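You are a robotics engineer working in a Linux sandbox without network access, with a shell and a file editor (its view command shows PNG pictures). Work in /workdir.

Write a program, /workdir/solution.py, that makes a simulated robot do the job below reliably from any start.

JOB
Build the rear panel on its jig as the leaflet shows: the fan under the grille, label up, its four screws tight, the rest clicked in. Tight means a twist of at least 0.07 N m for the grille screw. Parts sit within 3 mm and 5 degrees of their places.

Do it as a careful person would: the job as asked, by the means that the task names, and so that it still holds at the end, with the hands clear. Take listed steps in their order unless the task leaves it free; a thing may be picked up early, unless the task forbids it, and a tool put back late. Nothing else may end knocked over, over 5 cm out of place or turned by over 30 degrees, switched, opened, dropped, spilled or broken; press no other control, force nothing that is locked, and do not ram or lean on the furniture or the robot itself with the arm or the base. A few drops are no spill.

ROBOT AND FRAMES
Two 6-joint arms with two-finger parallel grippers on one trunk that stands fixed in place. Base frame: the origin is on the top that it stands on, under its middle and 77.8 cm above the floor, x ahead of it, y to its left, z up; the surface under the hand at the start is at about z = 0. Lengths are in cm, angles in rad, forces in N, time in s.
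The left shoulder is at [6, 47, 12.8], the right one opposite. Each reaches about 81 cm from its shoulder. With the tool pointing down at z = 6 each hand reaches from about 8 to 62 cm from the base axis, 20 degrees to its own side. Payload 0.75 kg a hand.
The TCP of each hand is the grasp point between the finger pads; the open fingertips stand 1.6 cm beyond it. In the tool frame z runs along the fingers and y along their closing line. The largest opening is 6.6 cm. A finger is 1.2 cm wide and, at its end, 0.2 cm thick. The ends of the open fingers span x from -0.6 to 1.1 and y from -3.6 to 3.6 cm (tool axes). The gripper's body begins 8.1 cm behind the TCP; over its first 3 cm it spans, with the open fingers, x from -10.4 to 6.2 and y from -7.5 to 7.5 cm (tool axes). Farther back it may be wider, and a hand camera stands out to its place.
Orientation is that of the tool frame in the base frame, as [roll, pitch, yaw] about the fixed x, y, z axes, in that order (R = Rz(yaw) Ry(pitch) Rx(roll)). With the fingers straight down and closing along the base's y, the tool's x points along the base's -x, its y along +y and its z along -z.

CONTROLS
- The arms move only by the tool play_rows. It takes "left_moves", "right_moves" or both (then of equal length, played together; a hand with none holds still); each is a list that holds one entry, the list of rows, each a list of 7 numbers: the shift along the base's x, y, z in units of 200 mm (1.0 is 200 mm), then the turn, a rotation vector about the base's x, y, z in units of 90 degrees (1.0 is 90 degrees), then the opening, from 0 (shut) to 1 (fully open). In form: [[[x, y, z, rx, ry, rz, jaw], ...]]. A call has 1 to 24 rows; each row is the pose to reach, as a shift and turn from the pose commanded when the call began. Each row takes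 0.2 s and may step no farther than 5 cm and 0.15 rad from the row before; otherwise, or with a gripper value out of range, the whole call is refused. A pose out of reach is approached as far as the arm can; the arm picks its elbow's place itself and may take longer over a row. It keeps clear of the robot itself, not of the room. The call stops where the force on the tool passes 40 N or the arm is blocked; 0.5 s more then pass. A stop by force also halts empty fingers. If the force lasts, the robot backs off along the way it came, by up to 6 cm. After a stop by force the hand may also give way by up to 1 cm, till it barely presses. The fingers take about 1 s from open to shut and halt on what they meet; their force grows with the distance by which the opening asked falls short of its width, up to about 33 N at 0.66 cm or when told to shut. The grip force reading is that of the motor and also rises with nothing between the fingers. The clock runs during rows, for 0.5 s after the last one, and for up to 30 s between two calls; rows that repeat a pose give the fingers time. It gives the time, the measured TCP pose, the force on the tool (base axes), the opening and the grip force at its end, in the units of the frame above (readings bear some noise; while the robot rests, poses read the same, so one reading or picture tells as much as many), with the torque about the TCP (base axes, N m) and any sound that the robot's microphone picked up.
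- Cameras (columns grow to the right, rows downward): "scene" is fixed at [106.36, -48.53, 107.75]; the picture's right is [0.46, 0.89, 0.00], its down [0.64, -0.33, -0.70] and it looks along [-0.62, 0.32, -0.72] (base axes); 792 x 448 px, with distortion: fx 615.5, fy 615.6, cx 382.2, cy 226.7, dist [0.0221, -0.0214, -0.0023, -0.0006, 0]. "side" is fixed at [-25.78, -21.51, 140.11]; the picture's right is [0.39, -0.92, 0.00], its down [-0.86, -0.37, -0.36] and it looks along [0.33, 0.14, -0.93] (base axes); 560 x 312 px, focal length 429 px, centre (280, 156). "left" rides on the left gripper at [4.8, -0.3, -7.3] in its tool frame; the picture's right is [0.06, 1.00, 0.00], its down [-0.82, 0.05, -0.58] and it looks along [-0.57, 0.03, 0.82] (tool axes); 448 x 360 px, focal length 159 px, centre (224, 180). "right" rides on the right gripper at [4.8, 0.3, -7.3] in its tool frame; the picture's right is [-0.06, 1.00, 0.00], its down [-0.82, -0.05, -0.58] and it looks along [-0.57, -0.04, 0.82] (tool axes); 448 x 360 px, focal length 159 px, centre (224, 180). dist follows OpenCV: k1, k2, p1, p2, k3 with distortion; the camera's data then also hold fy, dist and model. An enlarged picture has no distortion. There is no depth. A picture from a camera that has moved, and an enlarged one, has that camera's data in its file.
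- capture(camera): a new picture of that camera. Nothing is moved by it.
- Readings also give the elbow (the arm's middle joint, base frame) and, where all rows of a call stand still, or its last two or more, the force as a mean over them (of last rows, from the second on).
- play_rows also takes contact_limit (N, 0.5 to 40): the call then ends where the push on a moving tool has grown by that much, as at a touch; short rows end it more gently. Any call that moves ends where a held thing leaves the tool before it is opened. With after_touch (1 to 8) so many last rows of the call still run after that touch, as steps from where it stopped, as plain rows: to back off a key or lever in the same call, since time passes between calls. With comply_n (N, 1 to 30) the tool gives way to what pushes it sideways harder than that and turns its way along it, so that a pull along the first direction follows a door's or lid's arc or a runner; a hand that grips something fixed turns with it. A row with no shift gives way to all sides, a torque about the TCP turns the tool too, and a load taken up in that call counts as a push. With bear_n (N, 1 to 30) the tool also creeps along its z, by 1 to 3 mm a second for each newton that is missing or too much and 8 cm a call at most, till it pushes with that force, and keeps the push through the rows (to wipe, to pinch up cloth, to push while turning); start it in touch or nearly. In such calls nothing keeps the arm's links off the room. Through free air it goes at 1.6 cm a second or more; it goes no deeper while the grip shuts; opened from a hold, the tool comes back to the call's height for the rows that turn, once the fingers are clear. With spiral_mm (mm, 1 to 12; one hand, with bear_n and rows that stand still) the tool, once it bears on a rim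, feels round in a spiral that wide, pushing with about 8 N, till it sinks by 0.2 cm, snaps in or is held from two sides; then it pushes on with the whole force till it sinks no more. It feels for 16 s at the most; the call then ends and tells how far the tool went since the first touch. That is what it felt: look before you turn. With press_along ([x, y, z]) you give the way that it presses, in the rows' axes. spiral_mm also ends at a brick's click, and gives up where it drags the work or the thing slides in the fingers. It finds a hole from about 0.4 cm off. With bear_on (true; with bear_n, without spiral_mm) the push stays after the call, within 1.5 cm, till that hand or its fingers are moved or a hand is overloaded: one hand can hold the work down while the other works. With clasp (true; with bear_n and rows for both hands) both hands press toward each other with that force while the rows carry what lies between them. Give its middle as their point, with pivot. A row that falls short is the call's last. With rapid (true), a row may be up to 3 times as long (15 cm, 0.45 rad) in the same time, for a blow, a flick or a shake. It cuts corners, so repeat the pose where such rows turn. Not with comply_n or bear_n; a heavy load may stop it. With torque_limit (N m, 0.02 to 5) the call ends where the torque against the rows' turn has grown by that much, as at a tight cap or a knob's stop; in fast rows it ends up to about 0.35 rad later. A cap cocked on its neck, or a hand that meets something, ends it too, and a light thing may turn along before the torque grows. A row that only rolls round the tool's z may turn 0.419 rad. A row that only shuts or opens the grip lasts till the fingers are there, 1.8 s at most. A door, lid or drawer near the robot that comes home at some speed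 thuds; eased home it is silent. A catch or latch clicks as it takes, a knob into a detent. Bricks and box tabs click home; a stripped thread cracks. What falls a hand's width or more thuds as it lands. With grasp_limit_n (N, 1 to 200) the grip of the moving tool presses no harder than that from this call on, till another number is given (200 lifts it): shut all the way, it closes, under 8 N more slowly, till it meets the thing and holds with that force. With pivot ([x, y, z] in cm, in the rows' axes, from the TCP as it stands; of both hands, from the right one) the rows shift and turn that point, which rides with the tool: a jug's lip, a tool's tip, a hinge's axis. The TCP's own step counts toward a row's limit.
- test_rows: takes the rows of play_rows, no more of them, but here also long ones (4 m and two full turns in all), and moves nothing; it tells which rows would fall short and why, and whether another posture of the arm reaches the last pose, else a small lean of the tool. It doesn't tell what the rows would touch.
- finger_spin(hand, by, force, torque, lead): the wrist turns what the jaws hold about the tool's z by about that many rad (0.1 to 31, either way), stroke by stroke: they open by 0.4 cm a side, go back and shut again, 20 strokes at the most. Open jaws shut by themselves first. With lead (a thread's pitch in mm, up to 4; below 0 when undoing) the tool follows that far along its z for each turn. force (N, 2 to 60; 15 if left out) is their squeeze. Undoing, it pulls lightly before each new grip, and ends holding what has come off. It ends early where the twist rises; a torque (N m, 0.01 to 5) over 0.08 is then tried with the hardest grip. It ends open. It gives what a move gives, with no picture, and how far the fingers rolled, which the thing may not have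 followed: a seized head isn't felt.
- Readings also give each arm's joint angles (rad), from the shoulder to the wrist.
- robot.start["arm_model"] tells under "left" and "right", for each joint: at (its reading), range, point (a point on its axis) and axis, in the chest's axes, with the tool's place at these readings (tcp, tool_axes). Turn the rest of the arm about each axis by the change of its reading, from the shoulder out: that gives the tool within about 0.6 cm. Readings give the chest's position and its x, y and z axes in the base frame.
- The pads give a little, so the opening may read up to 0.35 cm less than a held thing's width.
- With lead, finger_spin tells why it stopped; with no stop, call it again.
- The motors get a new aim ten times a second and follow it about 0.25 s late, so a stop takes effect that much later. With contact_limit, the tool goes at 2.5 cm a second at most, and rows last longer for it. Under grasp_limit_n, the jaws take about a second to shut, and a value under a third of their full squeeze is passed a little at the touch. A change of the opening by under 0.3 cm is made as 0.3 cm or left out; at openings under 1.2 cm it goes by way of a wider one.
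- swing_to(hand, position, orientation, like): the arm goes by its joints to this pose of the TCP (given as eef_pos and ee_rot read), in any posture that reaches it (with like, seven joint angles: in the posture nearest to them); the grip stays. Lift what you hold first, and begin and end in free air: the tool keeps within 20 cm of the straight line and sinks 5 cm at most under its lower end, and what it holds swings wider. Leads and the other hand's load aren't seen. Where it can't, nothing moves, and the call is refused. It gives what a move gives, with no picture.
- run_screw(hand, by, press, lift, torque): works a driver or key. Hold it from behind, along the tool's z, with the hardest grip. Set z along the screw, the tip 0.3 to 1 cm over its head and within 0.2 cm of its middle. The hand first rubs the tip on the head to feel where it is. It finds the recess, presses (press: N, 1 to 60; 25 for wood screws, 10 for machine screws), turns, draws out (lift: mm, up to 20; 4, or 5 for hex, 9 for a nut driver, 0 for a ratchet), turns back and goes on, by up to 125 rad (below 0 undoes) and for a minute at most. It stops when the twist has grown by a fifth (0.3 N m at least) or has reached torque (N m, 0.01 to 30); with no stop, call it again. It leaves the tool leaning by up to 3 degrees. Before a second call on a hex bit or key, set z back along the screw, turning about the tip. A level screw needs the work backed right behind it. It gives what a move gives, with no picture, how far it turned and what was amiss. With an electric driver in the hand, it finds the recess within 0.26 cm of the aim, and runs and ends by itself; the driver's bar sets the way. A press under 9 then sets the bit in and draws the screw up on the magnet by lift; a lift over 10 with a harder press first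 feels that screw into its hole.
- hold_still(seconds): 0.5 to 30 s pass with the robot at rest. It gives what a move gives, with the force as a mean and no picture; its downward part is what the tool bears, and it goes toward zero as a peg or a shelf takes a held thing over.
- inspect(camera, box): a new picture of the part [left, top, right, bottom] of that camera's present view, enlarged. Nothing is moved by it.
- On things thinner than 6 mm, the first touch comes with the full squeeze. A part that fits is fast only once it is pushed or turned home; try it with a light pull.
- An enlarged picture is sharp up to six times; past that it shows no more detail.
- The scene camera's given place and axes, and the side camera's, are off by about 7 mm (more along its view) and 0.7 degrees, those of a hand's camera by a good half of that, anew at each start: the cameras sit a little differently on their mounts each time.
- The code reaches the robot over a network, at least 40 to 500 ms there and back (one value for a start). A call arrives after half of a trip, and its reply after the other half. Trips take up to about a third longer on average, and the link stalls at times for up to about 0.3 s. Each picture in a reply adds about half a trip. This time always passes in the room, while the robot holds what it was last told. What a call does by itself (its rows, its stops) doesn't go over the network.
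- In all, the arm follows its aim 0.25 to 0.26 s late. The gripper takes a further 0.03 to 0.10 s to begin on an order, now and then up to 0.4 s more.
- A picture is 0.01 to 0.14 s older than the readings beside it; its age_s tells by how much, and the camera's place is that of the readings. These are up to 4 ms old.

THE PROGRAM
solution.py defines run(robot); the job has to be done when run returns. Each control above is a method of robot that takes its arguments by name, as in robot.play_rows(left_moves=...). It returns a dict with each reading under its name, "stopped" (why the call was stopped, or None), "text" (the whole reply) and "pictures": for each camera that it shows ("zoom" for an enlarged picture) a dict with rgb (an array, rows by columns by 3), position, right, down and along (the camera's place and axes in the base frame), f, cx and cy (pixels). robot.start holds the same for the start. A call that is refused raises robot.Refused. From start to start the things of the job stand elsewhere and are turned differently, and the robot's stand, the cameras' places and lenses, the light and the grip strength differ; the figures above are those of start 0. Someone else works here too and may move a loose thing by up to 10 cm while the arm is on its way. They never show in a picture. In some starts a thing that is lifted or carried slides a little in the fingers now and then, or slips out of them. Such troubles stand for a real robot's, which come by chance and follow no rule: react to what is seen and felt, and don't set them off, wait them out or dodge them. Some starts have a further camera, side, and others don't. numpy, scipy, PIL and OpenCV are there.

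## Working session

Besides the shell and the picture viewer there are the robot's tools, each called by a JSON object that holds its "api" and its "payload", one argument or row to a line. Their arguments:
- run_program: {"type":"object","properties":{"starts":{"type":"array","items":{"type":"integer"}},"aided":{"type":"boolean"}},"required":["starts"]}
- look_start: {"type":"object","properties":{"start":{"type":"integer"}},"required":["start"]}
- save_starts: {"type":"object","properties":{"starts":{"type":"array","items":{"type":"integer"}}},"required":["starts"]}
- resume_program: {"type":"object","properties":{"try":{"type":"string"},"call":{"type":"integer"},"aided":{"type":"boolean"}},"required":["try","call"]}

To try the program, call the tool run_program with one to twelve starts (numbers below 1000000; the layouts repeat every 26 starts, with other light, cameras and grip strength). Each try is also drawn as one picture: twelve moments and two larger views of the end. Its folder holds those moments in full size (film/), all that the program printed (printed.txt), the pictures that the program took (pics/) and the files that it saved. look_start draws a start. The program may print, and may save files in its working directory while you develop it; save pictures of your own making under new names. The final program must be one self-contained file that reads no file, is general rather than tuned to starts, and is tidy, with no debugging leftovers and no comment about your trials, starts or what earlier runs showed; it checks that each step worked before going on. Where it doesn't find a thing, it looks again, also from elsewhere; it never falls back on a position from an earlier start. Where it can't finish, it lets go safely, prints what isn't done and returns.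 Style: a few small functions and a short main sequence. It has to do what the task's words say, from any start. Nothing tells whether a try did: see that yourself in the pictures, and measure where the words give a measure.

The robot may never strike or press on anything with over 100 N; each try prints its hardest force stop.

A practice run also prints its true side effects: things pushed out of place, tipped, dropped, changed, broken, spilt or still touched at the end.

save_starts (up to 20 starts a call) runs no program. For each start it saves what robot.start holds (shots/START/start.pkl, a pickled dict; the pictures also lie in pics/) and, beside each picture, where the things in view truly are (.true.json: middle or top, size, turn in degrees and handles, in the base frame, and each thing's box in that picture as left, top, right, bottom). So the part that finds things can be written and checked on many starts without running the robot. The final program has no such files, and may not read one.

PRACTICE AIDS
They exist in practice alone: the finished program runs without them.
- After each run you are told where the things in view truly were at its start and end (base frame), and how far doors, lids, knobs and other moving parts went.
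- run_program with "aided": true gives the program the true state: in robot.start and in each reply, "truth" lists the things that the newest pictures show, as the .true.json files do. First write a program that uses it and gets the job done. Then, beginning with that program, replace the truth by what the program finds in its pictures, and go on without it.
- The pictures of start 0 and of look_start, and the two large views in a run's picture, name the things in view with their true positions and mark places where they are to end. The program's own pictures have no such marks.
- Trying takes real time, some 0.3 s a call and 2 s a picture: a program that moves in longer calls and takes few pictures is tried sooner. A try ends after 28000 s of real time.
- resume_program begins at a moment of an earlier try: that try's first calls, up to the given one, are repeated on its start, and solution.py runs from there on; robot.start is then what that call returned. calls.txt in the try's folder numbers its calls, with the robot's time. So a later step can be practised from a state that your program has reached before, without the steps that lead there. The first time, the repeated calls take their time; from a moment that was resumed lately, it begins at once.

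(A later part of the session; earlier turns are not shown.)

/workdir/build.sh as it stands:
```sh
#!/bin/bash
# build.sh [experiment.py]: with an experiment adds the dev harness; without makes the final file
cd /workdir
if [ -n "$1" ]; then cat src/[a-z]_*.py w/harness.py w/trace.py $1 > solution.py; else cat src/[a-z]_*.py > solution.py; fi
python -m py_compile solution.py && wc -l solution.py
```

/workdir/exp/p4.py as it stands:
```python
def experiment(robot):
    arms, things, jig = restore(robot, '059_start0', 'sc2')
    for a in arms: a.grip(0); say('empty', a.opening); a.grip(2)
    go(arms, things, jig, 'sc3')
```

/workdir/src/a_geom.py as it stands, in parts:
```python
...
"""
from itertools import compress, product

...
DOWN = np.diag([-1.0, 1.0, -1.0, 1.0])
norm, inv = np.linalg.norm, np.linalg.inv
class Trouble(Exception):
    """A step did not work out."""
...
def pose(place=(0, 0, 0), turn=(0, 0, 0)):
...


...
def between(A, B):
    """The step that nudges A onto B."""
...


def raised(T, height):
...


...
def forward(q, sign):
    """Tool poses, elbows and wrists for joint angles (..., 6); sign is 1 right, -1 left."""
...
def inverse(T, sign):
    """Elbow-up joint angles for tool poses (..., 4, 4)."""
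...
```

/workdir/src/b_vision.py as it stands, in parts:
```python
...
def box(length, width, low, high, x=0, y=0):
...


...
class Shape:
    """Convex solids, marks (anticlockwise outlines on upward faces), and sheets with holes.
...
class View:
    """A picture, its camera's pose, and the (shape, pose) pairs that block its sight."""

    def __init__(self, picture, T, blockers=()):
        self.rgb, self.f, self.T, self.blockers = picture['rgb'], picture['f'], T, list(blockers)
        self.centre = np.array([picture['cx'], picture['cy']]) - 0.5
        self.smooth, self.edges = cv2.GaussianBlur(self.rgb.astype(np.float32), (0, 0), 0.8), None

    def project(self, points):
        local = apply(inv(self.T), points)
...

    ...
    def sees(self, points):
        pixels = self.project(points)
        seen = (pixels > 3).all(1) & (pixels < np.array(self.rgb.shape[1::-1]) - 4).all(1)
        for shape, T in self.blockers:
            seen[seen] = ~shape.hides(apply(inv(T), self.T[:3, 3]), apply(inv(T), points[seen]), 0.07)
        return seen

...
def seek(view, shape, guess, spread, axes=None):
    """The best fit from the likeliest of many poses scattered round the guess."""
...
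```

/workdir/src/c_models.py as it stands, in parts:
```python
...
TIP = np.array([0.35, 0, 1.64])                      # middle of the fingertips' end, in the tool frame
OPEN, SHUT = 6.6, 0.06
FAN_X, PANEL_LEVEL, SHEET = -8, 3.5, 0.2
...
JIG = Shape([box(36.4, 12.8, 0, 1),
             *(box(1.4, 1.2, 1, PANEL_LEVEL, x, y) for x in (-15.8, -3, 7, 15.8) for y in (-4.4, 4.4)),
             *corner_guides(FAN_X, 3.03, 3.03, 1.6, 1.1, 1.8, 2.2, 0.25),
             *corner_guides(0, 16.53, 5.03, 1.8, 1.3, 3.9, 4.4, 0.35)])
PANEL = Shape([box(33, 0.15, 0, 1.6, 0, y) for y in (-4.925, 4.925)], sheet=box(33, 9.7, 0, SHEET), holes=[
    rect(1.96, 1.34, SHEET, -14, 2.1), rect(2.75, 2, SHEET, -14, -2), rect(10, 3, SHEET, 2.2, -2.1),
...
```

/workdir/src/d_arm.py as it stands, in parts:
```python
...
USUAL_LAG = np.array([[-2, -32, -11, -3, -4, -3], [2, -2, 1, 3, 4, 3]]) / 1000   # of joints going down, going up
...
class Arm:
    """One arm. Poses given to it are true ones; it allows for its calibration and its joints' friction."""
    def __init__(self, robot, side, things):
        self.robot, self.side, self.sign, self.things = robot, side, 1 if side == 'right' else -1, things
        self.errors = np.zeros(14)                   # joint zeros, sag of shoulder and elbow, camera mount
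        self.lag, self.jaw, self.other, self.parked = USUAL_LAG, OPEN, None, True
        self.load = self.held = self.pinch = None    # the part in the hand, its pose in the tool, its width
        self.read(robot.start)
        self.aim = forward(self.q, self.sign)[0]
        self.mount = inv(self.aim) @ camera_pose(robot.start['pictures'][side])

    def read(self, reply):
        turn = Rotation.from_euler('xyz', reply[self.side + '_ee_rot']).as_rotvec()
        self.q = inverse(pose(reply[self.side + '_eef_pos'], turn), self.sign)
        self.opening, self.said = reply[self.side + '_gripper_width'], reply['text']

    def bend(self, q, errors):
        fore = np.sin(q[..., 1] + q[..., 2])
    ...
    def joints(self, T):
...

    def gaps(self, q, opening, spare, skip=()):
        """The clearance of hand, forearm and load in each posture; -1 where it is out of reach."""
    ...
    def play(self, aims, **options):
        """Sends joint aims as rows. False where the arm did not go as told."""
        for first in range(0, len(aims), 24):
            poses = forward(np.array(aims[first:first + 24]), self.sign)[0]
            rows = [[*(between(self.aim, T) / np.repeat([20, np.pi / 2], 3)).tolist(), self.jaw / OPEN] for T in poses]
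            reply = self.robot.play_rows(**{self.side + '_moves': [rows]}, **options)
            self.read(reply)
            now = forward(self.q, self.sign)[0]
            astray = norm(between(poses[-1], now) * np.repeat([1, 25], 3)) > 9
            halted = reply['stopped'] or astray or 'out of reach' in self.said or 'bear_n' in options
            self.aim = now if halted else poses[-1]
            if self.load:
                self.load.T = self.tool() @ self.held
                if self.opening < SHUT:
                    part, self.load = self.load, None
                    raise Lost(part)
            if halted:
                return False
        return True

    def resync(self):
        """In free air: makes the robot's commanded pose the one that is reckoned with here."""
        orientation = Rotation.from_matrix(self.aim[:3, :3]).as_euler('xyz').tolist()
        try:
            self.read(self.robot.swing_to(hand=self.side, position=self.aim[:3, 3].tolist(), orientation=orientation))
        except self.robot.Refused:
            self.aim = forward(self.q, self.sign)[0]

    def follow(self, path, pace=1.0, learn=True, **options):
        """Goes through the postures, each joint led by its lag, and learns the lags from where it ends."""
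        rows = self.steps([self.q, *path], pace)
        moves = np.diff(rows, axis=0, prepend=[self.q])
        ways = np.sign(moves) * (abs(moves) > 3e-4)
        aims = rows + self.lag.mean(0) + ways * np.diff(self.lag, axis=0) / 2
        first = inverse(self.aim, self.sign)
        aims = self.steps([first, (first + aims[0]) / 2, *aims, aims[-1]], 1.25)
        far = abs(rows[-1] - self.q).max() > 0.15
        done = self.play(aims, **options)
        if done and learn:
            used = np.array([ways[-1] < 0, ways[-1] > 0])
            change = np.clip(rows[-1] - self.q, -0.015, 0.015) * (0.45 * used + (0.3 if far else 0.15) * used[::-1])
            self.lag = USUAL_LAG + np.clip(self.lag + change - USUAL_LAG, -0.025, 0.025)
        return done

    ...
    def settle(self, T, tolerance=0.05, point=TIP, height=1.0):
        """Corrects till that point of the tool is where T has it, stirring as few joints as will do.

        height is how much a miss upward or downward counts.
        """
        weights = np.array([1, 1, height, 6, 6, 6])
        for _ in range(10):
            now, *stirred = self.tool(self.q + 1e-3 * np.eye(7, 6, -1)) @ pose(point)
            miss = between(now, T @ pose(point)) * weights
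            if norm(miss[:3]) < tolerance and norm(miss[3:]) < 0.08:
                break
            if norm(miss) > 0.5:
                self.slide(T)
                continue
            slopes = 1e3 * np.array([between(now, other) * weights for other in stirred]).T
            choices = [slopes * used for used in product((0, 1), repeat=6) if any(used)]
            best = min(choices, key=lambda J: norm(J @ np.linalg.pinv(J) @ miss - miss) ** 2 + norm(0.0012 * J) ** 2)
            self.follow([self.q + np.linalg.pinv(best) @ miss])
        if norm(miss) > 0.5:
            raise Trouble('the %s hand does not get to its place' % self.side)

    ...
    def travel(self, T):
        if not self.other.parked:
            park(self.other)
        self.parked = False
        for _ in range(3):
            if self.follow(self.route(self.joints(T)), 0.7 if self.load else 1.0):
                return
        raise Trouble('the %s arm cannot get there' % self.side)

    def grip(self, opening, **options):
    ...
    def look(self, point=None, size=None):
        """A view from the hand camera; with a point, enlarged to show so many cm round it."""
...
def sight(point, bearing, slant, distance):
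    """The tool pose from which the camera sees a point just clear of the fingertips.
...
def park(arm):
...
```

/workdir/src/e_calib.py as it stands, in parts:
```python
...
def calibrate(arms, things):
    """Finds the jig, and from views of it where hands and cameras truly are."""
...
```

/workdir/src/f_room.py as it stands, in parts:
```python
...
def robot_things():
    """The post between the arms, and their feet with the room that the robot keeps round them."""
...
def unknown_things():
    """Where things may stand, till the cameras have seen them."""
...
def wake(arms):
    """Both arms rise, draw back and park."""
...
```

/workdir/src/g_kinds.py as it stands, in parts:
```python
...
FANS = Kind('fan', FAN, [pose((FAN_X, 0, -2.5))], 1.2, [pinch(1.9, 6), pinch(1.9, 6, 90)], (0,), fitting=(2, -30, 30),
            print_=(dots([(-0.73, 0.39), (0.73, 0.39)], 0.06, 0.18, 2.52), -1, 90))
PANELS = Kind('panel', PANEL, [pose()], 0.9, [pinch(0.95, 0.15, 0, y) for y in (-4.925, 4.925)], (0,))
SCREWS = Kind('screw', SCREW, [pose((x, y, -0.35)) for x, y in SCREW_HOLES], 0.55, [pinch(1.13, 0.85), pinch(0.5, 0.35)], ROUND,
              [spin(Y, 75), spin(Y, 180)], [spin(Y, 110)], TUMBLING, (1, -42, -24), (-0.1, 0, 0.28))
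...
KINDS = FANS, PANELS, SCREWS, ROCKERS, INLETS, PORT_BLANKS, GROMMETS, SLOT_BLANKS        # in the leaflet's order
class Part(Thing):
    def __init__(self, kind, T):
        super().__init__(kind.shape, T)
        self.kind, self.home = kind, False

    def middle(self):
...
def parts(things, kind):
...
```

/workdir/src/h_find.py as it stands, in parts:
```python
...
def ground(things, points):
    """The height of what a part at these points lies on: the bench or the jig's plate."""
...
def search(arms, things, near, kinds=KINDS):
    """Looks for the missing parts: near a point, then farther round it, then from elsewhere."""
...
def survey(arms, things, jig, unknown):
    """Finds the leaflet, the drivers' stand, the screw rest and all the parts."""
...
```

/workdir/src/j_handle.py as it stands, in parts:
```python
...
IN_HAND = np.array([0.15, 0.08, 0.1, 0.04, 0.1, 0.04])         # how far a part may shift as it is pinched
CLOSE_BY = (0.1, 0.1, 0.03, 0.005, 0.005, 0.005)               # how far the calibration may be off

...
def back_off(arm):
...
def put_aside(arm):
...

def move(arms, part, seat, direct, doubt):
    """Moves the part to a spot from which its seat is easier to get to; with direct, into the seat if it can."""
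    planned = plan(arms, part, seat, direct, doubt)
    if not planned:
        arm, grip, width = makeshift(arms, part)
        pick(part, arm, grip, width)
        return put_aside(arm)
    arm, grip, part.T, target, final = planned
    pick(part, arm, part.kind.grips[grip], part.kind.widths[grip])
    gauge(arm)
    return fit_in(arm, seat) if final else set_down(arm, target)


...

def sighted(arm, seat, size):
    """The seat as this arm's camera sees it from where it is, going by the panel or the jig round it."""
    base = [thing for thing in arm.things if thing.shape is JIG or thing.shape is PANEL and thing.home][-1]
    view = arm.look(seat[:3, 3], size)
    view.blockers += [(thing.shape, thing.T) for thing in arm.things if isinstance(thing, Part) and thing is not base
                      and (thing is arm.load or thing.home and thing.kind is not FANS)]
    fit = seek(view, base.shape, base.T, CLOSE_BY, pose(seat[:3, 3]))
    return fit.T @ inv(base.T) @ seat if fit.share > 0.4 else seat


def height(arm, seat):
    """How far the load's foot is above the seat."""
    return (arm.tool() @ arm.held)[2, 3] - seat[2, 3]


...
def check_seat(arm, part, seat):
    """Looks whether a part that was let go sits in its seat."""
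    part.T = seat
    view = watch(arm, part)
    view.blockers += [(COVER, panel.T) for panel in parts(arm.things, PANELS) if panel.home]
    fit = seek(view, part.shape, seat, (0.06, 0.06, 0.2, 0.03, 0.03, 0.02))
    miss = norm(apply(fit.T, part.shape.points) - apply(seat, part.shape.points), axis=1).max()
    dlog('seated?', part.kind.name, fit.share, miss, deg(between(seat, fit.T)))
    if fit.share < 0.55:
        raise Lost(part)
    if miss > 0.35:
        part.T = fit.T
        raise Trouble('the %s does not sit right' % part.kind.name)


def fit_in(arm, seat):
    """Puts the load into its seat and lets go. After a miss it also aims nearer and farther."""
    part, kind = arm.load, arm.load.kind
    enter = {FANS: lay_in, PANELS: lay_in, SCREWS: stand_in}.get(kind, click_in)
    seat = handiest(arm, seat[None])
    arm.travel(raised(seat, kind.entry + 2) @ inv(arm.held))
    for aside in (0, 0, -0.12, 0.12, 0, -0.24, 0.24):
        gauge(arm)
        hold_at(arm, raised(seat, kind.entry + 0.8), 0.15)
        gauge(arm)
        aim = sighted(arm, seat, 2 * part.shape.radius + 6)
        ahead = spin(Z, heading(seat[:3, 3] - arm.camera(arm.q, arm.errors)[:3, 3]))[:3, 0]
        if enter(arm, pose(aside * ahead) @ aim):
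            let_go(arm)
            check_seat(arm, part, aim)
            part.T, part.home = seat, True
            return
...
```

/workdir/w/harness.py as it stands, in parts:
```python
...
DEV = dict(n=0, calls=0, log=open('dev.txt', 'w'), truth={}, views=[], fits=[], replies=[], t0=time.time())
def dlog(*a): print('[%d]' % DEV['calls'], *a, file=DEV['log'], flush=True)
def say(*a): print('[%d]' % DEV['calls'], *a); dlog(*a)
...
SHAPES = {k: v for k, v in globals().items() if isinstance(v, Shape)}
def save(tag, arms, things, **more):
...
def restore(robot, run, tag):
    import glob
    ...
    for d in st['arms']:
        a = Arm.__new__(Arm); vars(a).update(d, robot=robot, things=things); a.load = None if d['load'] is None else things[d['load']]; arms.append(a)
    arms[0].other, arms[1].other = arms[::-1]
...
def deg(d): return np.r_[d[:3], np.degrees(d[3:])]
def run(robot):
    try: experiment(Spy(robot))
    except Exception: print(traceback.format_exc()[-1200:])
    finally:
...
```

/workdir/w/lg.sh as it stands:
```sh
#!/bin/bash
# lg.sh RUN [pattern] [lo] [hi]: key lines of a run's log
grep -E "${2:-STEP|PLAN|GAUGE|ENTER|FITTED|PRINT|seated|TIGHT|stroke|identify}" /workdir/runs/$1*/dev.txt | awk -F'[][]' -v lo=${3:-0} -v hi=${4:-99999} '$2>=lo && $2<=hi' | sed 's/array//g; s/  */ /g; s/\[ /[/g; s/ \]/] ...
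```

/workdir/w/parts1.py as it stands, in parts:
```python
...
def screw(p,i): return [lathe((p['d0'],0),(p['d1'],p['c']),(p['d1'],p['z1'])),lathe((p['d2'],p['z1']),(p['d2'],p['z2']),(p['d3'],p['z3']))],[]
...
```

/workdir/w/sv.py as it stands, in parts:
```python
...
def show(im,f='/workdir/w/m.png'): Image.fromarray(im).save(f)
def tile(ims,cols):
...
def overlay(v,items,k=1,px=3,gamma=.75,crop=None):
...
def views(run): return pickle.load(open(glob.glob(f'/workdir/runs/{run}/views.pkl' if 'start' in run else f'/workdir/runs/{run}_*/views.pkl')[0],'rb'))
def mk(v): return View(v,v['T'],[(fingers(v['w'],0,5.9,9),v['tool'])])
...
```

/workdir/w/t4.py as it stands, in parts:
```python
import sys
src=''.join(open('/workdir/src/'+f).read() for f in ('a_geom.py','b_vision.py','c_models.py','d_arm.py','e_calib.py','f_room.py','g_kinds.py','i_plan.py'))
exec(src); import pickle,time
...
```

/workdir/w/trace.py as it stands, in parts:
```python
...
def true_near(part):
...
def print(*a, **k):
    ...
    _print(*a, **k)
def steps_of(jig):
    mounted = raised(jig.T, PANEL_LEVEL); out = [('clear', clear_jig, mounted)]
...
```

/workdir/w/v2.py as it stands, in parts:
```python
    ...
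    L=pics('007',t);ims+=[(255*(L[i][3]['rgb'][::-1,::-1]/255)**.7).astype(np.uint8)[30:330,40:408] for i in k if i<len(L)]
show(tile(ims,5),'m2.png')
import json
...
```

View /workdir/w/m.png

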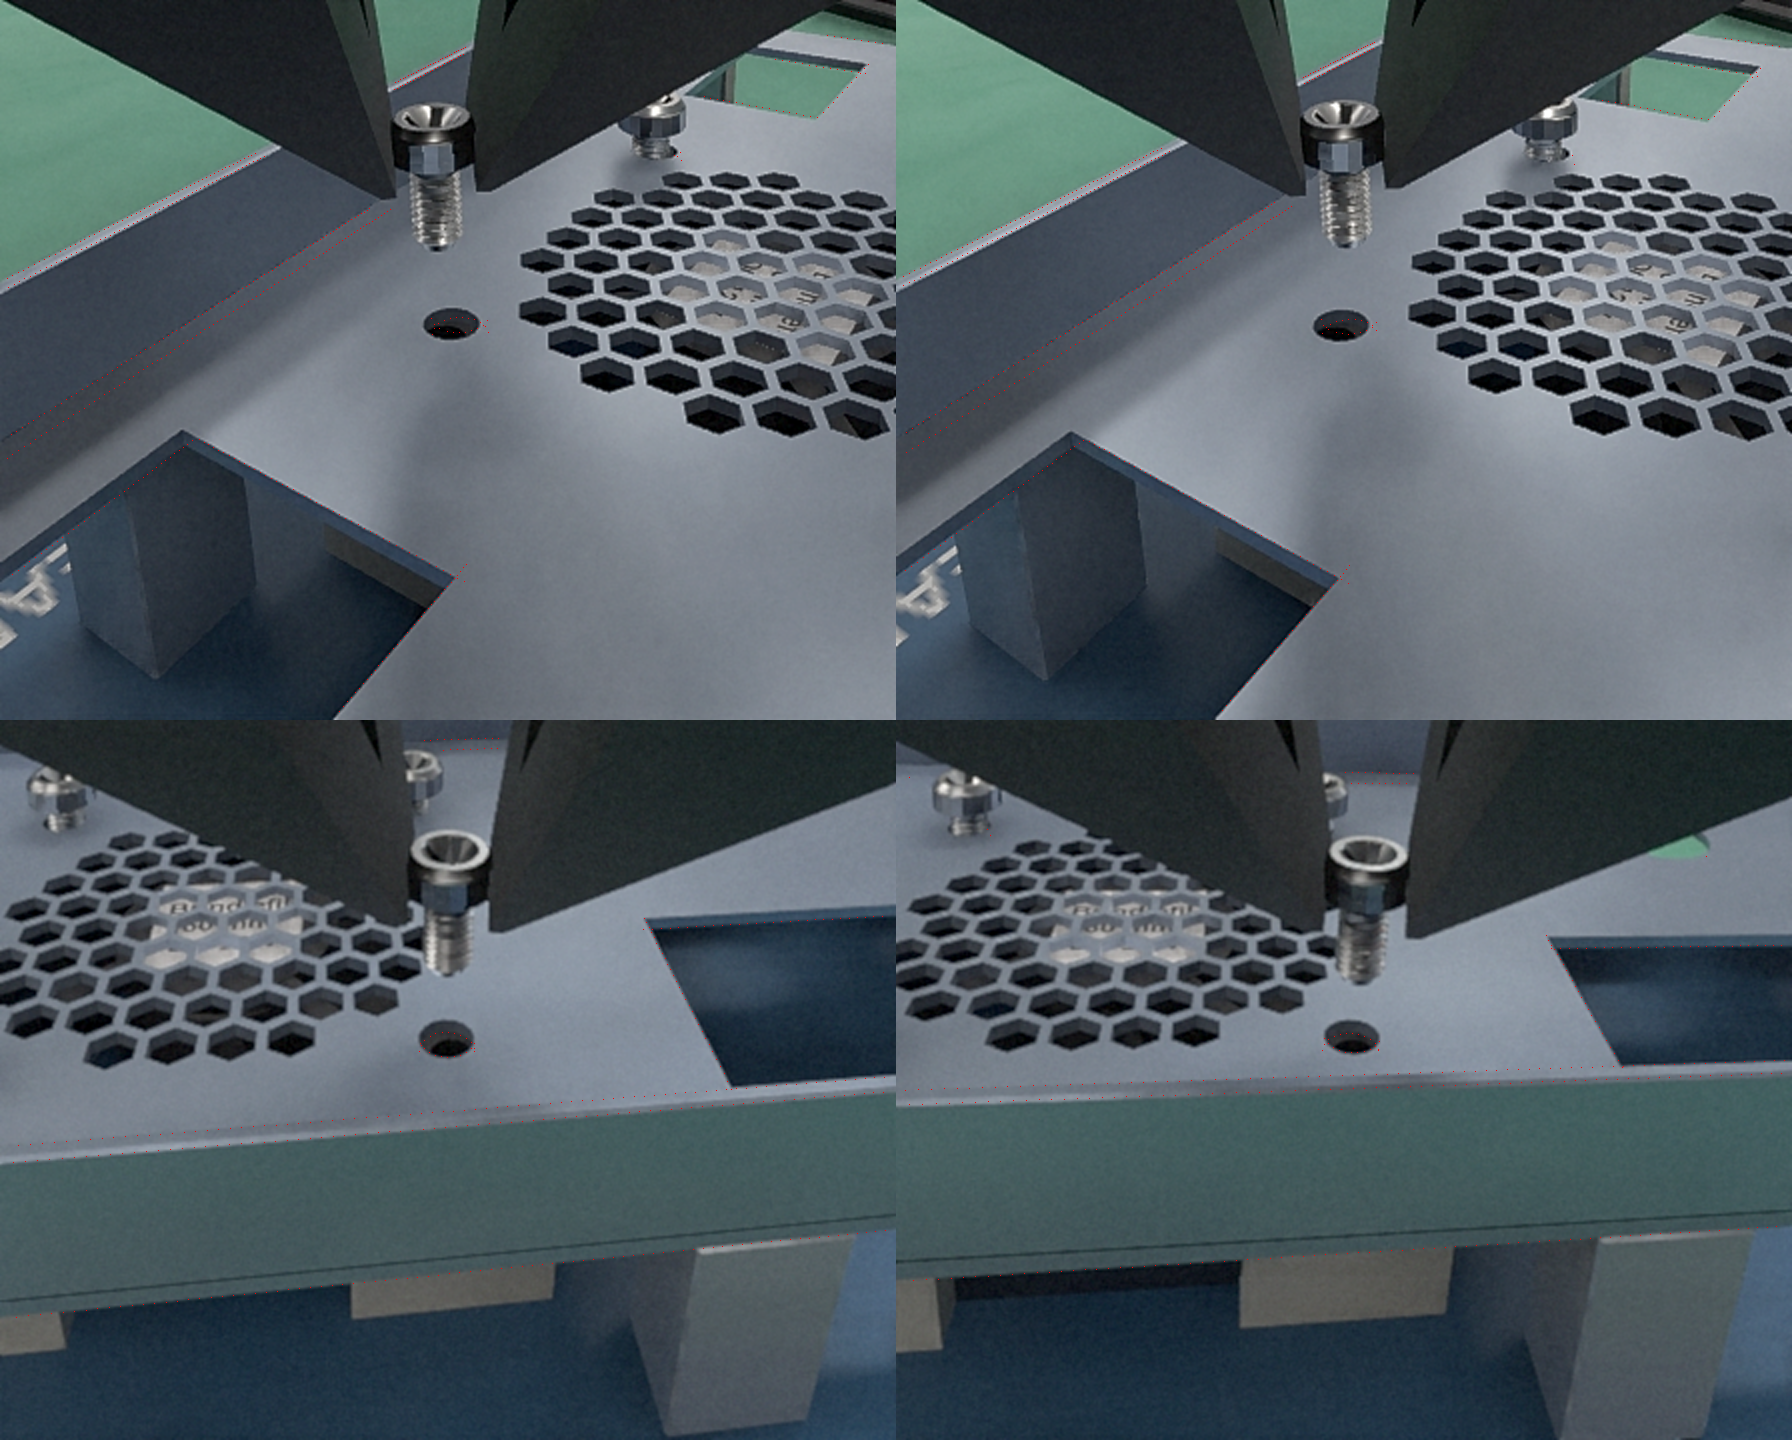

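```bash
cd /workdir; python - <<'E'
import re
def sub(f,a,b):
    s=open(f).read(); assert s.count(a)==1,(f,a,s.count(a)); open(f,'w').write(s.replace(a,b))
sub('src/b_vision.py','''    """A picture, its camera's pose, and the (shape, pose) pairs that block its sight."""''','''    """A picture, its camera's pose, the (shape, pose) pairs that block its sight, and the ball that is heeded in it."""''')
sub('src/b_vision.py','''        self.centre = np.array([picture['cx'], picture['cy']]) - 0.5
''','''        self.centre, self.scope = np.array([picture['cx'], picture['cy']]) - 0.5, (0, np.inf)
''')
sub('src/b_vision.py','''.all(1)
        for shape, T in self.blockers:''','''.all(1)
        seen &= norm(points - self.scope[0], axis=1) < self.scope[1]
        for shape, T in self.blockers:''')
sub('src/c_models.py','''PANEL = Shape([box(33, 0.15, 0, 1.6, 0, y) for y in (-4.925, 4.925)], sheet=box(33, 9.7, 0, SHEET), holes=[''','''FLANGE = np.array([(x, y, z) for x in (-16.5, 16.5) for y, z in ((5, 0), (5, 1.6), (4.85, 1.6), (4.85, SHEET))])
PANEL = Shape([FLANGE, FLANGE * (1, -1, 1)], sheet=box(33, 9.7, 0, SHEET), holes=[''')
E
./build.sh exp/p4.py; cat > w/t14.py <<'E'
exec(open('/workdir/w/sv.py').read())
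ims=[]
for run in sys.argv[1:]:
  V=views(run); F=pickle.load(open(glob.glob(f'/workdir/runs/{run}_*/fits.pkl')[0],'rb'))
  for f in F:
    v=V[f['view']]
    if f['shape']=='panel' and len(f['args'])>1 and v['call']>300:
        w=mk(v); w.blockers+= [(SHAPES[n.upper()],T) for n,T in f['blockers'][1:] if n!='x']
        axes=f['args'][1]; a=seek(w,PANEL,f['guess'],*f['args'])
        seat=a.T@inv(f['guess'])@axes
        w.scope=(seat[:3,3]+.55*Z,0.6)
        b=seek(w,PANEL,a.T,(.08,.08,.01,.001,.001,.005),seat)
        s0=f['T']@inv(f['guess'])@axes; s2=b.T@inv(a.T)@seat
        print(v['call'],'old %.2f'%f['share'],(s0-axes)[:3,3],'new %.2f'%a.share,(seat-axes)[:3,3],'local %.2f'%b.share,(s2-axes)[:3,3],'step',(s2-seat)[:3,3])
        ims.append(overlay(w,[(PANEL,b.T)],3,3,crop=200))
show(tile(ims,7))
E
python w/t14.py 059 060
```

```text
1603 solution.py
361 old 0.79 [ 0.03 -0.02  0.01] new 0.76 [ 0.02 -0.02  0.01] local 1.00 [ 0.02 -0.02  0.01] step [-0. -0.  0.]
409 old 0.82 [ 0.    0.05 -0.02] new 0.87 [ 0.01  0.04 -0.02] local 0.89 [ 0.02 -0.13 -0.02] step [ 0.02 -0.17 -0.  ]
430 old 0.77 [-0.04  0.02  0.01] new 0.77 [-0.02 -0.06 -0.07] local 0.94 [ 0.   -0.08 -0.07] step [ 0.02 -0.02 -0.  ]
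443 old 0.79 [-0.03 -0.04 -0.06] new 0.80 [-0.03 -0.04 -0.06] local 0.94 [-0.01 -0.05 -0.06] step [ 0.02 -0.01 -0.  ]
469 old 0.88 [ 0.03 -0.09 -0.04] new 0.88 [ 0.03 -0.1  -0.04] local 0.85 [ 0.05 -0.13 -0.04] step [ 0.02 -0.03 -0.  ]
543 old 0.68 [ 0.09  0.11 -0.05] new 0.67 [ 0.08  0.12 -0.06] local 0.83 [ 0.08 -0.01 -0.06] step [-0.   -0.13 -0.  ]
555 old 0.69 [ 0.05  0.09 -0.06] new 0.67 [ 0.04  0.09 -0.06] local 0.72 [ 0.04 -0.04 -0.06] step [-0.   -0.13 -0.  ]
568 old 0.69 [ 0.1   0.14 -0.04] new 0.69 [ 0.09  0.15 -0.04] local 0.71 [ 0.08  0.01 -0.05] step [-0.01 -0.14 -0.  ]
587 old 0.68 [ 0.04  0.08 -0.08] new 0.68 [ 0.04  0.07 -0.08] local 0.76 [ 0.04  0.05 -0.08] step [-0.   -0.03 -0.  ]
598 old 0.66 [ 0.1   0.01 -0.06] new 0.69 [ 0.1   0.17 -0.06] local 0.80 [ 0.1   0.02 -0.07] step [-0.   -0.15 -0.  ]
616 old 0.66 [ 0.07 -0.01 -0.11] new 0.71 [ 0.07 -0.01 -0.11] local 0.80 [ 0.06 -0.04 -0.11] step [-0.01 -0.02 -0.  ]
629 old 0.57 [ 0.04  0.05 -0.02] new 0.63 [ 0.03  0.06 -0.03] local 0.80 [ 0.03  0.03 -0.03] step [-0.   -0.03 -0.  ]
685 old 0.77 [ 0.08 -0.01 -0.04] new 0.78 [ 0.08 -0.01 -0.04] local 0.64 [ 0.08  0.   -0.04] step [ 0.    0.01 -0.  ]
703 old 0.78 [ 0.04 -0.04 -0.03] new 0.78 [ 0.04 -0.04 -0.04] local 0.77 [ 0.04 -0.04 -0.04] step [-0.    0.01  0.  ]
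714 old 0.73 [ 0.02 -0.01 -0.01] new 0.83 [ 0.02 -0.01 -0.01] local 0.75 [-0.07 -0.   -0.01] step [-0.1  0.  -0. ]
```

View /workdir/w/m.png

```text
read_image /workdir/w/m.png failed: ret.returncode=1, ret.stderr=b'convert: the picture is 9408x3240 pixels; each side may be at most 4096\n'
```

```bash
cd /workdir; python - <<'E'
s=open('w/t14.py').read()
s=s.replace("ims.append(overlay(w,[(PANEL,b.T)],3,3,crop=200))","im=overlay(w,[(PANEL,b.T)],3,3)[::-1,::-1]; u,v_=np.clip(w.project(s2[:3,3]+.55*Z)*3,120,[1220,950]).astype(int); ims.append(im[v_-120:v_+120,u-120:u+120][::-1,::-1])").replace('tile(ims,7)','tile(ims,5)')
open('w/t14.py','w').write(s)
E
python w/t14.py 059 060 >/dev/null
```

```text
(no output)
```

View /workdir/w/m.png

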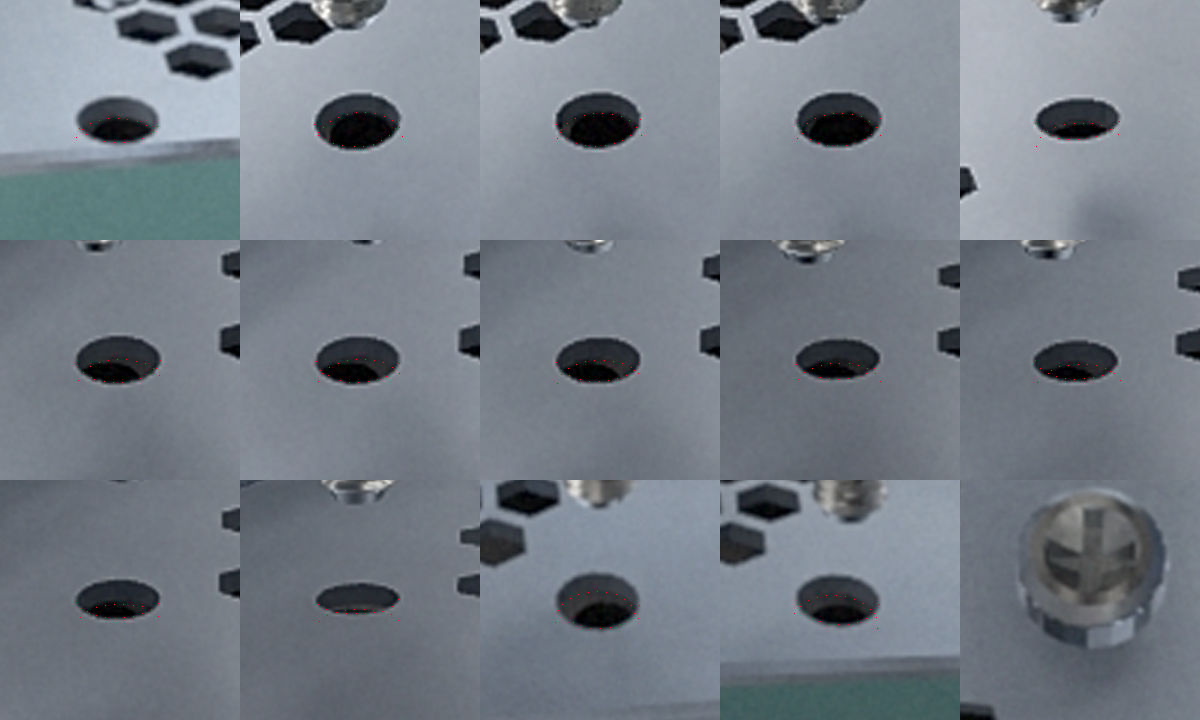

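```bash
cd /workdir; python -c "
import pickle; d=pickle.load(open('shots/0/start.pkl','rb')); print([k for k in d])"
cat > w/ed.py <<'E'
def sub(f,a,b,n=1):
    f='/workdir/'+(f if '/' in f else 'src/'+f); s=open(f).read(); assert s.count(a)==n,(f,a,s.count(a)); open(f,'w').write(s.replace(a,b))
def cut(f,a,b,new):
    """replace from the start of a up to (not including) b; b None = to the end"""
    f='/workdir/'+(f if '/' in f else 'src/'+f); s=open(f).read(); assert s.count(a)==1,(f,a,s.count(a)); i=s.index(a); j=len(s) if b is None else s.index(b,i); open(f,'w').write(s[:i]+new+s[j:])
E
cat > src/k_job.py <<'E'


# ---------------------------------------------------------------- tightening

SWEEP, TWIST, SLACK = 2.7, 0.1, 1.7                  # of a stroke either way; N m to stop at; opening between strokes
TRAVEL = 0.42                                        # of a screw, from standing in its hole to tight


def roll(arm, angle, rows, **options):
    """Turns the last joint alone to that angle; higher is clockwise from above. False if it was stopped."""
    aims = np.tile(inverse(arm.aim, arm.sign), (2, 1))
    aims[1, 5] = arm.sign * angle
    return arm.play(np.linspace(*aims, 1 + rows)[1:], **options)


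def over_screw(arm, seat):
    """The upright hand round a screw, its finger ends on the sheet and its last joint wound back."""
    T = pose(seat[:3, 3] + (SCREWS.entry - 0.05) * Z) @ DOWN @ pose(-TIP[2] * Z)
    return T @ pose(turn=(-SWEEP - arm.sign * arm.joints(T)[5]) * Z)


def resists(arm, hold, angle):
    """Pinches the screw and turns it till the last joint is at that angle. True if the twist rose on the way."""
    arm.settle(hold, 0.1, TIP * Z)
    arm.grip(0)
    gripped = arm.opening > 0.6
    stopped = gripped and not roll(arm, angle, 24, torque_limit=TWIST) and 'torque grew' in arm.said
    arm.grip(SLACK)
    if not gripped:
        back_off(arm)
        raise Trouble('the fingers miss the screw')
    return stopped


def tighten(arms, doubt, screw, seat):
    """Turns a screw in with the fingers, stroke by stroke. It is tight once it resists a fresh grip at once."""
    arm = max(arms, key=lambda arm: arm.gaps(arm.joints(over_screw(arm, seat))[None], SLACK, 0, arm.things)[0])
    arm.jaw = SLACK
    arm.travel(raised(over_screw(arm, seat), 2))
    seen = check_seat(arm, screw, screw.T)
    hold = over_screw(arm, pose((*seen[:2, 3], seat[2, 3])))
    arm.settle(raised(hold, 0.8), point=TIP * Z)
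    screw.tight = screw.T[2, 3] < seat[2, 3] - TRAVEL + 0.01 and resists(arm, hold, 1.2 - SWEEP)
    for _ in range(0 if screw.tight else 10):
        roll(arm, -SWEEP, 14)
        if resists(arm, hold, SWEEP):
            screw.T = raised(seat, -TRAVEL)
            break
    back_off(arm)


# ---------------------------------------------------------------- the job

PATIENCE = 20                                        # tries at one step


def loose(things, kind):
    return [part for part in parts(things, kind) if not part.home]


def install(arms, doubt, kind, seat):
    """Moves a part of this kind toward the seat, and into it if it can."""
    things = arms[0].things
    if not loose(things, kind):
        search(arms, things, seat[:3, 3], [kind])
    choice = sorted(loose(things, kind), key=lambda part: norm(part.middle() - seat[:3, 3]))
    if not choice:
        raise Trouble('no %s is to be found' % kind.name)
    move(arms, doubt, choice[doubt // 2 % len(choice)], seat, True)


def pending(things, mounted):
    """The steps that are not done, in the leaflet's order: each a name, a function and its arguments."""
    for part in [part for kind in KINDS for part in loose(things, kind)]:
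        if ground(things, part.middle()) == 1 and part.kind is not PANELS:
            yield 'clear the jig', move, part, mounted @ part.kind.seats[0], False
    for kind in KINDS:
        seated = {number: part for number, seat in enumerate(kind.seats) for part in parts(things, kind)
                  if part.home and norm((part.T - mounted @ seat)[:3, 3]) < 1}
        for number, seat in enumerate(kind.seats):
            if number not in seated:
                yield 'fit %s %d' % (kind.name, number + 1), install, kind, mounted @ seat
        for number, seat in enumerate(kind.seats if kind is SCREWS else []):
            if number not in seated or not seated[number].tight:
                yield 'tighten screw %d' % (number + 1), tighten, seated.get(number), mounted @ seat


def free_hands(arms):
    for arm in arms:
        if arm.load:
            put_aside(arm)


def build(arms, things, mounted):
    """Takes the first open step till none is left. After a mishap it frees the hands and finds what was lost."""
    tries, doubts, lost = Counter(), Counter(), []
    while pending_step := next(pending(things, mounted), None):
        name, step, *arguments = pending_step
        tries[name] += 1
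        if tries[name] > PATIENCE:
            return
        try:
            free_hands(arms)
            while lost:
                search(arms, things, lost[-1].middle(), [lost.pop().kind])
            step(arms, doubts[name], *arguments)
        except Trouble as trouble:
            print('%s: %s' % (name, trouble))
            doubts[name] += 1
            if isinstance(trouble, Lost):
                things.remove(trouble.part)
                lost.append(trouble.part)


def withdraw(arms):
    """Puts down what is still held and parks both arms, as far as that can be done."""
    for step in (free_hands, lambda arms: park(arms[0]), lambda arms: park(arms[1])):
        try:
            step(arms)
        except Trouble as trouble:
            print('While withdrawing:', trouble)


def run(robot):
    unknown = unknown_things()
    things = robot_things() + unknown
    arms = [Arm(robot, side, things) for side in ('left', 'right')]
    try:
        wake(arms)
        jig = calibrate(arms, things)
        survey(arms, things, jig, unknown)
        mounted = raised(jig.T, PANEL_LEVEL)
        build(arms, things, mounted)
        undone = [name for name, *_ in pending(things, mounted)]
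    except (Trouble, robot.Refused) as trouble:
        undone = ['the panel, as %s' % trouble]
    withdraw(arms)
    print('Not done: ' + ', '.join(undone) if undone else 'The rear panel is built.')
E
python - <<'E'
exec(open('/workdir/w/ed.py').read())
sub('a_geom.py','from itertools import','from collections import Counter\nfrom itertools import')
sub('g_kinds.py','self.kind, self.home = kind, False','self.kind, self.home, self.tight = kind, False, False')
sub('d_arm.py','''        self.lag, self.jaw, self.other, self.parked = USUAL_LAG, OPEN, None, True
''','''        self.lag, self.jaw, self.other, self.parked = USUAL_LAG, OPEN, None, True
        self.adrift = False                          # after a stop the commanded pose is known only roughly
''')
sub('d_arm.py','''        self.opening, self.said = reply[self.side + '_gripper_width'], reply['text']
''','''        self.opening, self.said = reply[self.side + '_gripper_width'], reply['text']
        self.posture = list(reply[self.side + '_joint angles'])
''')
sub('d_arm.py','''            self.aim = now if halted else poses[-1]
''','''            self.aim, self.adrift = (now, True) if halted else (poses[-1], self.adrift)
''')
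cut('d_arm.py','    def resync(self):','    def follow(','''    def resync(self):
        """Commands the arm afresh to stay where it is, so that the commanded pose is known."""
        aim = forward(self.q + self.lag.mean(0), self.sign)[0]
        orientation = Rotation.from_matrix(aim[:3, :3]).as_euler('xyz').tolist()
        with suppress(self.robot.Refused):
            self.read(self.robot.swing_to(hand=self.side, position=aim[:3, 3].tolist(), orientation=orientation, like=self.posture))
            self.aim, self.adrift = aim, False

''')
sub('a_geom.py','from itertools import','from contextlib import suppress\nfrom itertools import')
sub('d_arm.py','''        weights = np.array([1, 1, height, 6, 6, 6])
''','''        if self.adrift:
            self.resync()
        weights = np.array([1, 1, height, 6, 6, 6])
''')
sub('d_arm.py','''        for _ in range(3):
            if self.follow(self.route''','''        for _ in range(3):
            if self.adrift:
                self.resync()
            if self.follow(self.route''')
sub('j_handle.py','def move(arms, part, seat, direct, doubt):','def move(arms, doubt, part, seat, direct):')
cut('j_handle.py','def sighted(','def height(','''def sighted(arm, seat):
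    """The load's seat as the camera sees it from here, going by the panel or the jig, and most by its own rim."""
    base = [thing for thing in arm.things if thing.shape is JIG or thing.shape is PANEL and thing.home][-1]
    kind, T = arm.load.kind, base.T
    view = arm.look(seat[:3, 3], 2 * kind.shape.radius + 6)
    view.blockers += [(thing.shape, thing.T) for thing in arm.things if isinstance(thing, Part) and thing is not base
                      and (thing is arm.load or thing.home and thing.kind is not FANS)]
    for spread, reach in ((CLOSE_BY, np.inf), (CLOSE_BY * (1, 1, 0.3, 0.2, 0.2, 1), kind.shape.radius)):
        view.scope = raised(seat, kind.entry)[:3, 3], reach
        fit = seek(view, base.shape, T, spread, pose(seat[:3, 3]))
        T = fit.T if fit.share > 0.4 else T
    return T @ inv(base.T) @ seat


''')
sub('j_handle.py','CLOSE_BY = (0.1, 0.1, 0.03, 0.005, 0.005, 0.005)               #','CLOSE_BY = np.array([0.1, 0.1, 0.03, 0.005, 0.005, 0.005])      #')
sub('j_handle.py','sighted(arm, seat, 2 * part.shape.radius + 6)','sighted(arm, seat)')
sub('j_handle.py','''    dlog('seated?', part.kind.name, fit.share, miss, deg(between(seat, fit.T)))
''','')
sub('j_handle.py','''        part.T = fit.T
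        raise Trouble('the %s does not sit right' % part.kind.name)
''','''        part.T, part.home = fit.T, False
        raise Trouble('the %s does not sit right' % part.kind.name)
    return fit.T
''')
sub('j_handle.py','"""Looks whether a part that was let go sits in its seat."""','"""Looks whether a part sits in its seat, and gives its pose as seen."""')
sub('w/harness.py','''def run(robot):
    try: experiment''','''_run = run
def run(robot):
    try: experiment''')
sub('w/harness.py',"a.load = None if d['load']","a.adrift = d.get('adrift', False); a.posture = list(robot.start[a.side + '_joint angles']); a.load = None if d['load']")
cut('w/trace.py','def steps_of(',None,'''_check_seat = check_seat
def check_seat(arm, part, seat):
    T = _check_seat(arm, part, seat); dlog('SEATED', part.kind.name, deg(between(seat, T)), true_near(part)); return T
_resists = resists
def resists(arm, hold, angle):
    r = _resists(arm, hold, angle); dlog('STROKE', r, 'to %.2f' % (arm.q[5] * arm.sign), 'w', DEV['replies'][-2][arm.side + '_gripper_width']); return r
class Enough(Exception): pass
_pending = pending
def pending(things, mounted):
    for s in _pending(things, mounted):
        if s[0] != DEV.get('step') and 'arms' in DEV:
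            if not any(a.load for a in DEV['arms']): save(s[0].replace('fit ', '').replace('tighten screw', 't').replace(' ', ''), DEV['arms'], things)
            dlog('STEP', s[0]); DEV['step'] = s[0]
            if DEV.get('until') and DEV['until'] in s[0]: raise Enough
        yield s
_build = build
def build(arms, things, mounted):
    DEV['arms'] = arms; DEV['tag'] = 'work'
    try: _build(arms, things, mounted)
    finally: DEV.pop('arms'); save('end', arms, things)
def go(robot, run, tag, until=None):
    arms, things, jig = restore(robot, run, tag); DEV['until'] = until
    try: build(arms, things, raised(jig.T, PANEL_LEVEL)); withdraw(arms)
    except Enough: pass
    say('undone', [s[0] for s in _pending(things, raised(jig.T, PANEL_LEVEL))][:3])
''')
E
cat > exp/p5.py <<'E'
def experiment(robot): go(robot, '060_start0', 'sc3')
E
cat > exp/full.py <<'E'
def experiment(robot): _run(robot)
E
./build.sh exp/p5.py
```

```text
['stopped', 'text', 'time', 'left_eef_pos', 'left_ee_rot', 'left_ft_force', 'left_moment', 'left_gripper_width', 'left_grasp_force', 'left_joint angles', 'left_elbow', 'right_eef_pos', 'right_ee_rot', 'right_ft_force', 'right_moment', 'right_gripper_width', 'right_grasp_force', 'right_joint angles', 'right_elbow', 'chest position', 'chest axes', 'pictures', 'arm_model']
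1666 solution.py
```

{"api": "resume_program", "payload": {
  "try": "060_start0",
  "call": 712,
  "aided": true
}}

```text
start 0: the program ran to its end; ended at 3453 s after 916 calls; force stops 0; side effects: none; picture: runs/061_start0/film.png
truly, at the start (base frame, cm): exhaust fan middle [15.1, -4.4, 1.3], turned -85.0 degrees; rear panel middle [40.4, 1.8, 0.8], turned -90.0 degrees; grille screw middle [32.8, -8.6, 0.7], turned 41.0 degrees; grille screw middle [26.7, -5.8, 1.4], turned -34.0 degrees; grille screw middle [36.3, -19.0, 0.4], turned 0.0 degrees; power inlet middle [33.5, 45.3, 1.3], turned 176.0 degrees; snap-in rocker middle [25.5, 34.8, 0.8], turned -49.0 degrees; port blank middle [33.0, 25.5, 0.9], turned -155.0 degrees; grommet middle [22.8, -46.9, 0.7], turned 113.0 degrees; grommet middle [14.6, -30.0, 0.7], turned 161.0 degrees; slot blank middle [49.0, 23.5, 0.9], turned -67.0 degrees; slot blank middle [40.6, 37.5, 0.9], turned 177.0 degrees; slot blank middle [21.9, 27.4, 0.9], turned -115.0 degrees; slot blank middle [17.6, 15.4, 0.9], turned -177.0 degrees; cross screwdriver middle [34.5, -28.6, 10.1], turned -90.0 degrees; rear panel leaflet middle [59.3, -2.6, 13.3], turned -89.0 degrees
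truly, at the end (base frame, cm): exhaust fan middle [25.8, 6.0, 2.3], turned -90.0 degrees; rear panel middle [25.8, -2.0, 4.3], turned -90.0 degrees; grille screw middle [28.3, 3.5, 3.8], turned -53.0 degrees; grille screw middle [28.3, 8.5, 3.8], turned -86.0 degrees; power inlet middle [33.5, 45.3, 1.3], turned 176.0 degrees; snap-in rocker middle [25.5, 34.8, 0.8], turned -49.0 degrees; port blank middle [33.0, 25.5, 0.9], turned -155.0 degrees; grommet middle [22.8, -46.9, 0.7], turned 113.0 degrees; grommet middle [14.6, -30.0, 0.7], turned 161.0 degrees; slot blank middle [49.0, 23.5, 0.9], turned -67.0 degrees; slot blank middle [40.6, 37.5, 0.9], turned 177.0 degrees; slot blank middle [21.9, 27.4, 0.9], turned -115.0 degrees; slot blank middle [17.6, 15.4, 0.9], turned -177.0 degrees; electric cross screwdriver middle [34.4, -37.3, 15.9], turned -90.0 degrees; way bar (green end pushed in: it drives in; red: o middle [33.9, -37.3, 10.8], slid to 0.5 (shut -0.5, open 0.5); cross screwdriver middle [34.5, -28.6, 10.1], turned -90.0 degrees
truly, parts that move: exhaust fan rotor turns from 0 (shut) to 360 (open) degrees: -0 at the start, -0.3 to 0.1 on the way, -0.3 at the end; way bar (green end pushed in: it drives in; red: o slides from -5 (shut) to 5 (open) mm: 5 at the start, 5 to 5 on the way, 5 at the end; electric cross screwdriver shaft turns from 0 (shut) to 360 (open) degrees: 0 at the start, 0 to 0 on the way, 0 at the end
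tighten screw 1: the screw does not sit right
clear the jig: the screw is not where it was
fit screw 1: no screw is to be found
fit screw 1: no screw is to be found
fit screw 1: no screw is to be found
fit screw 1: no screw is to be found
fit screw 1: the screw cannot be reached
clear the jig: the screw cannot be reached
clear the jig: the screw cannot be reached
clear the jig: the screw cannot be reached
clear the jig: the screw cannot be reached
clear the jig: the screw cannot be reached
clear the jig: the screw cannot be reached
clear the jig: the screw cannot be reached
clear the jig: the screw cannot be reached
clear the jig: the screw cannot be reached
clear the jig: the screw cannot be reached
clear the jig: the screw cannot be reached
clear the jig: the screw cannot be reached
clear the jig: the screw cannot be reached
clear the jig: the screw cannot be reached
clear the jig: the screw cannot be reached
clear the jig: the screw cannot be reached
clear the jig: the screw cannot be reached
clear the jig: the screw cannot be reached
clear the jig: the screw cannot be reached
[1628] undone ['clear the jig', 'fit screw 1', 'tighten screw 1']
real 710 s, 1628 calls
```

```bash
cd /workdir; W=200 w/lg.sh 061 "fit |swing" 712 725; ls runs/061_start0/dbg | head -4; python w/dbg.py 061 3 1 '' 712 722
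```

```text
[714] fit screw share 0.74 moved [0.02 -0.08 -0.07 -1.4 0.12 -0.09] at [23.99 8.53 3.08]
0714_001_screw.jpg
0781_002_screw.jpg
1483_003_id.jpg
1624_004_id.jpg
1
```

```bash
cd /workdir; W=200 w/lg.sh 061 "fit |swing|STROKE|SEATED|PRINT|torque grew" 712 790; python w/dbg.py 061 3 1 '' 712 1490
```

```text
[714] fit screw share 0.74 moved [0.02 -0.08 -0.07 -1.4 0.12 -0.09] at [23.99 8.53 3.08]
[714] SEATED screw [0.02 -0.08 -0.07 -1.4 0.12 -0.09] ([23.3, 8.5, 3.8], -138.0, 0)
[726] STROKE False to 2.69 w 0.8
[731] STROKE False to 2.70 w 0.78
[736] STROKE False to 2.70 w 0.78
[741] STROKE False to 2.70 w 0.78
[746] STROKE False to 2.70 w 0.78
[751] STROKE False to 2.70 w 0.78
[758] STROKE False to 2.70 w 0.78
[764] STROKE False to 2.69 w 0.78
[770] STROKE False to -0.59 w 0.0
[772] swing_to left {'hand': 'left', 'position': [23.11, 8.73, 7.19], 'orientation': [3.13, 0.02, -1.58], 'like': [1.15, 0.34, 0.0, 1.68, 0.0, 1.18, 2.71]} t 1525.6 [22.96, 8.94, 6.2] F [2.7, -4.8, 0.
[776] STROKE False to 2.69 w 0.78
[781] fit screw share 0.73 moved [0.03 -0.08 -0.44 -0.38 0.34 0.02] at [24. 8.53 2.71]
[781] PRINT tighten screw 1: the screw does not sit right
[784] PRINT clear the jig: the screw is not where it was
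[784] STEP fit screw 1
[790] swing_to left {'hand': 'left', 'position': [26.39, 46.82, 32.19], 'orientation': [-3.13, 0.02, -3.11], 'like': [-0.01, -0.45, 0.0, 1.71, 0.01, 1.89, 0.03]} t 1581.5 [26.6, 46.87, 31.58] F [1.7, 
3
```

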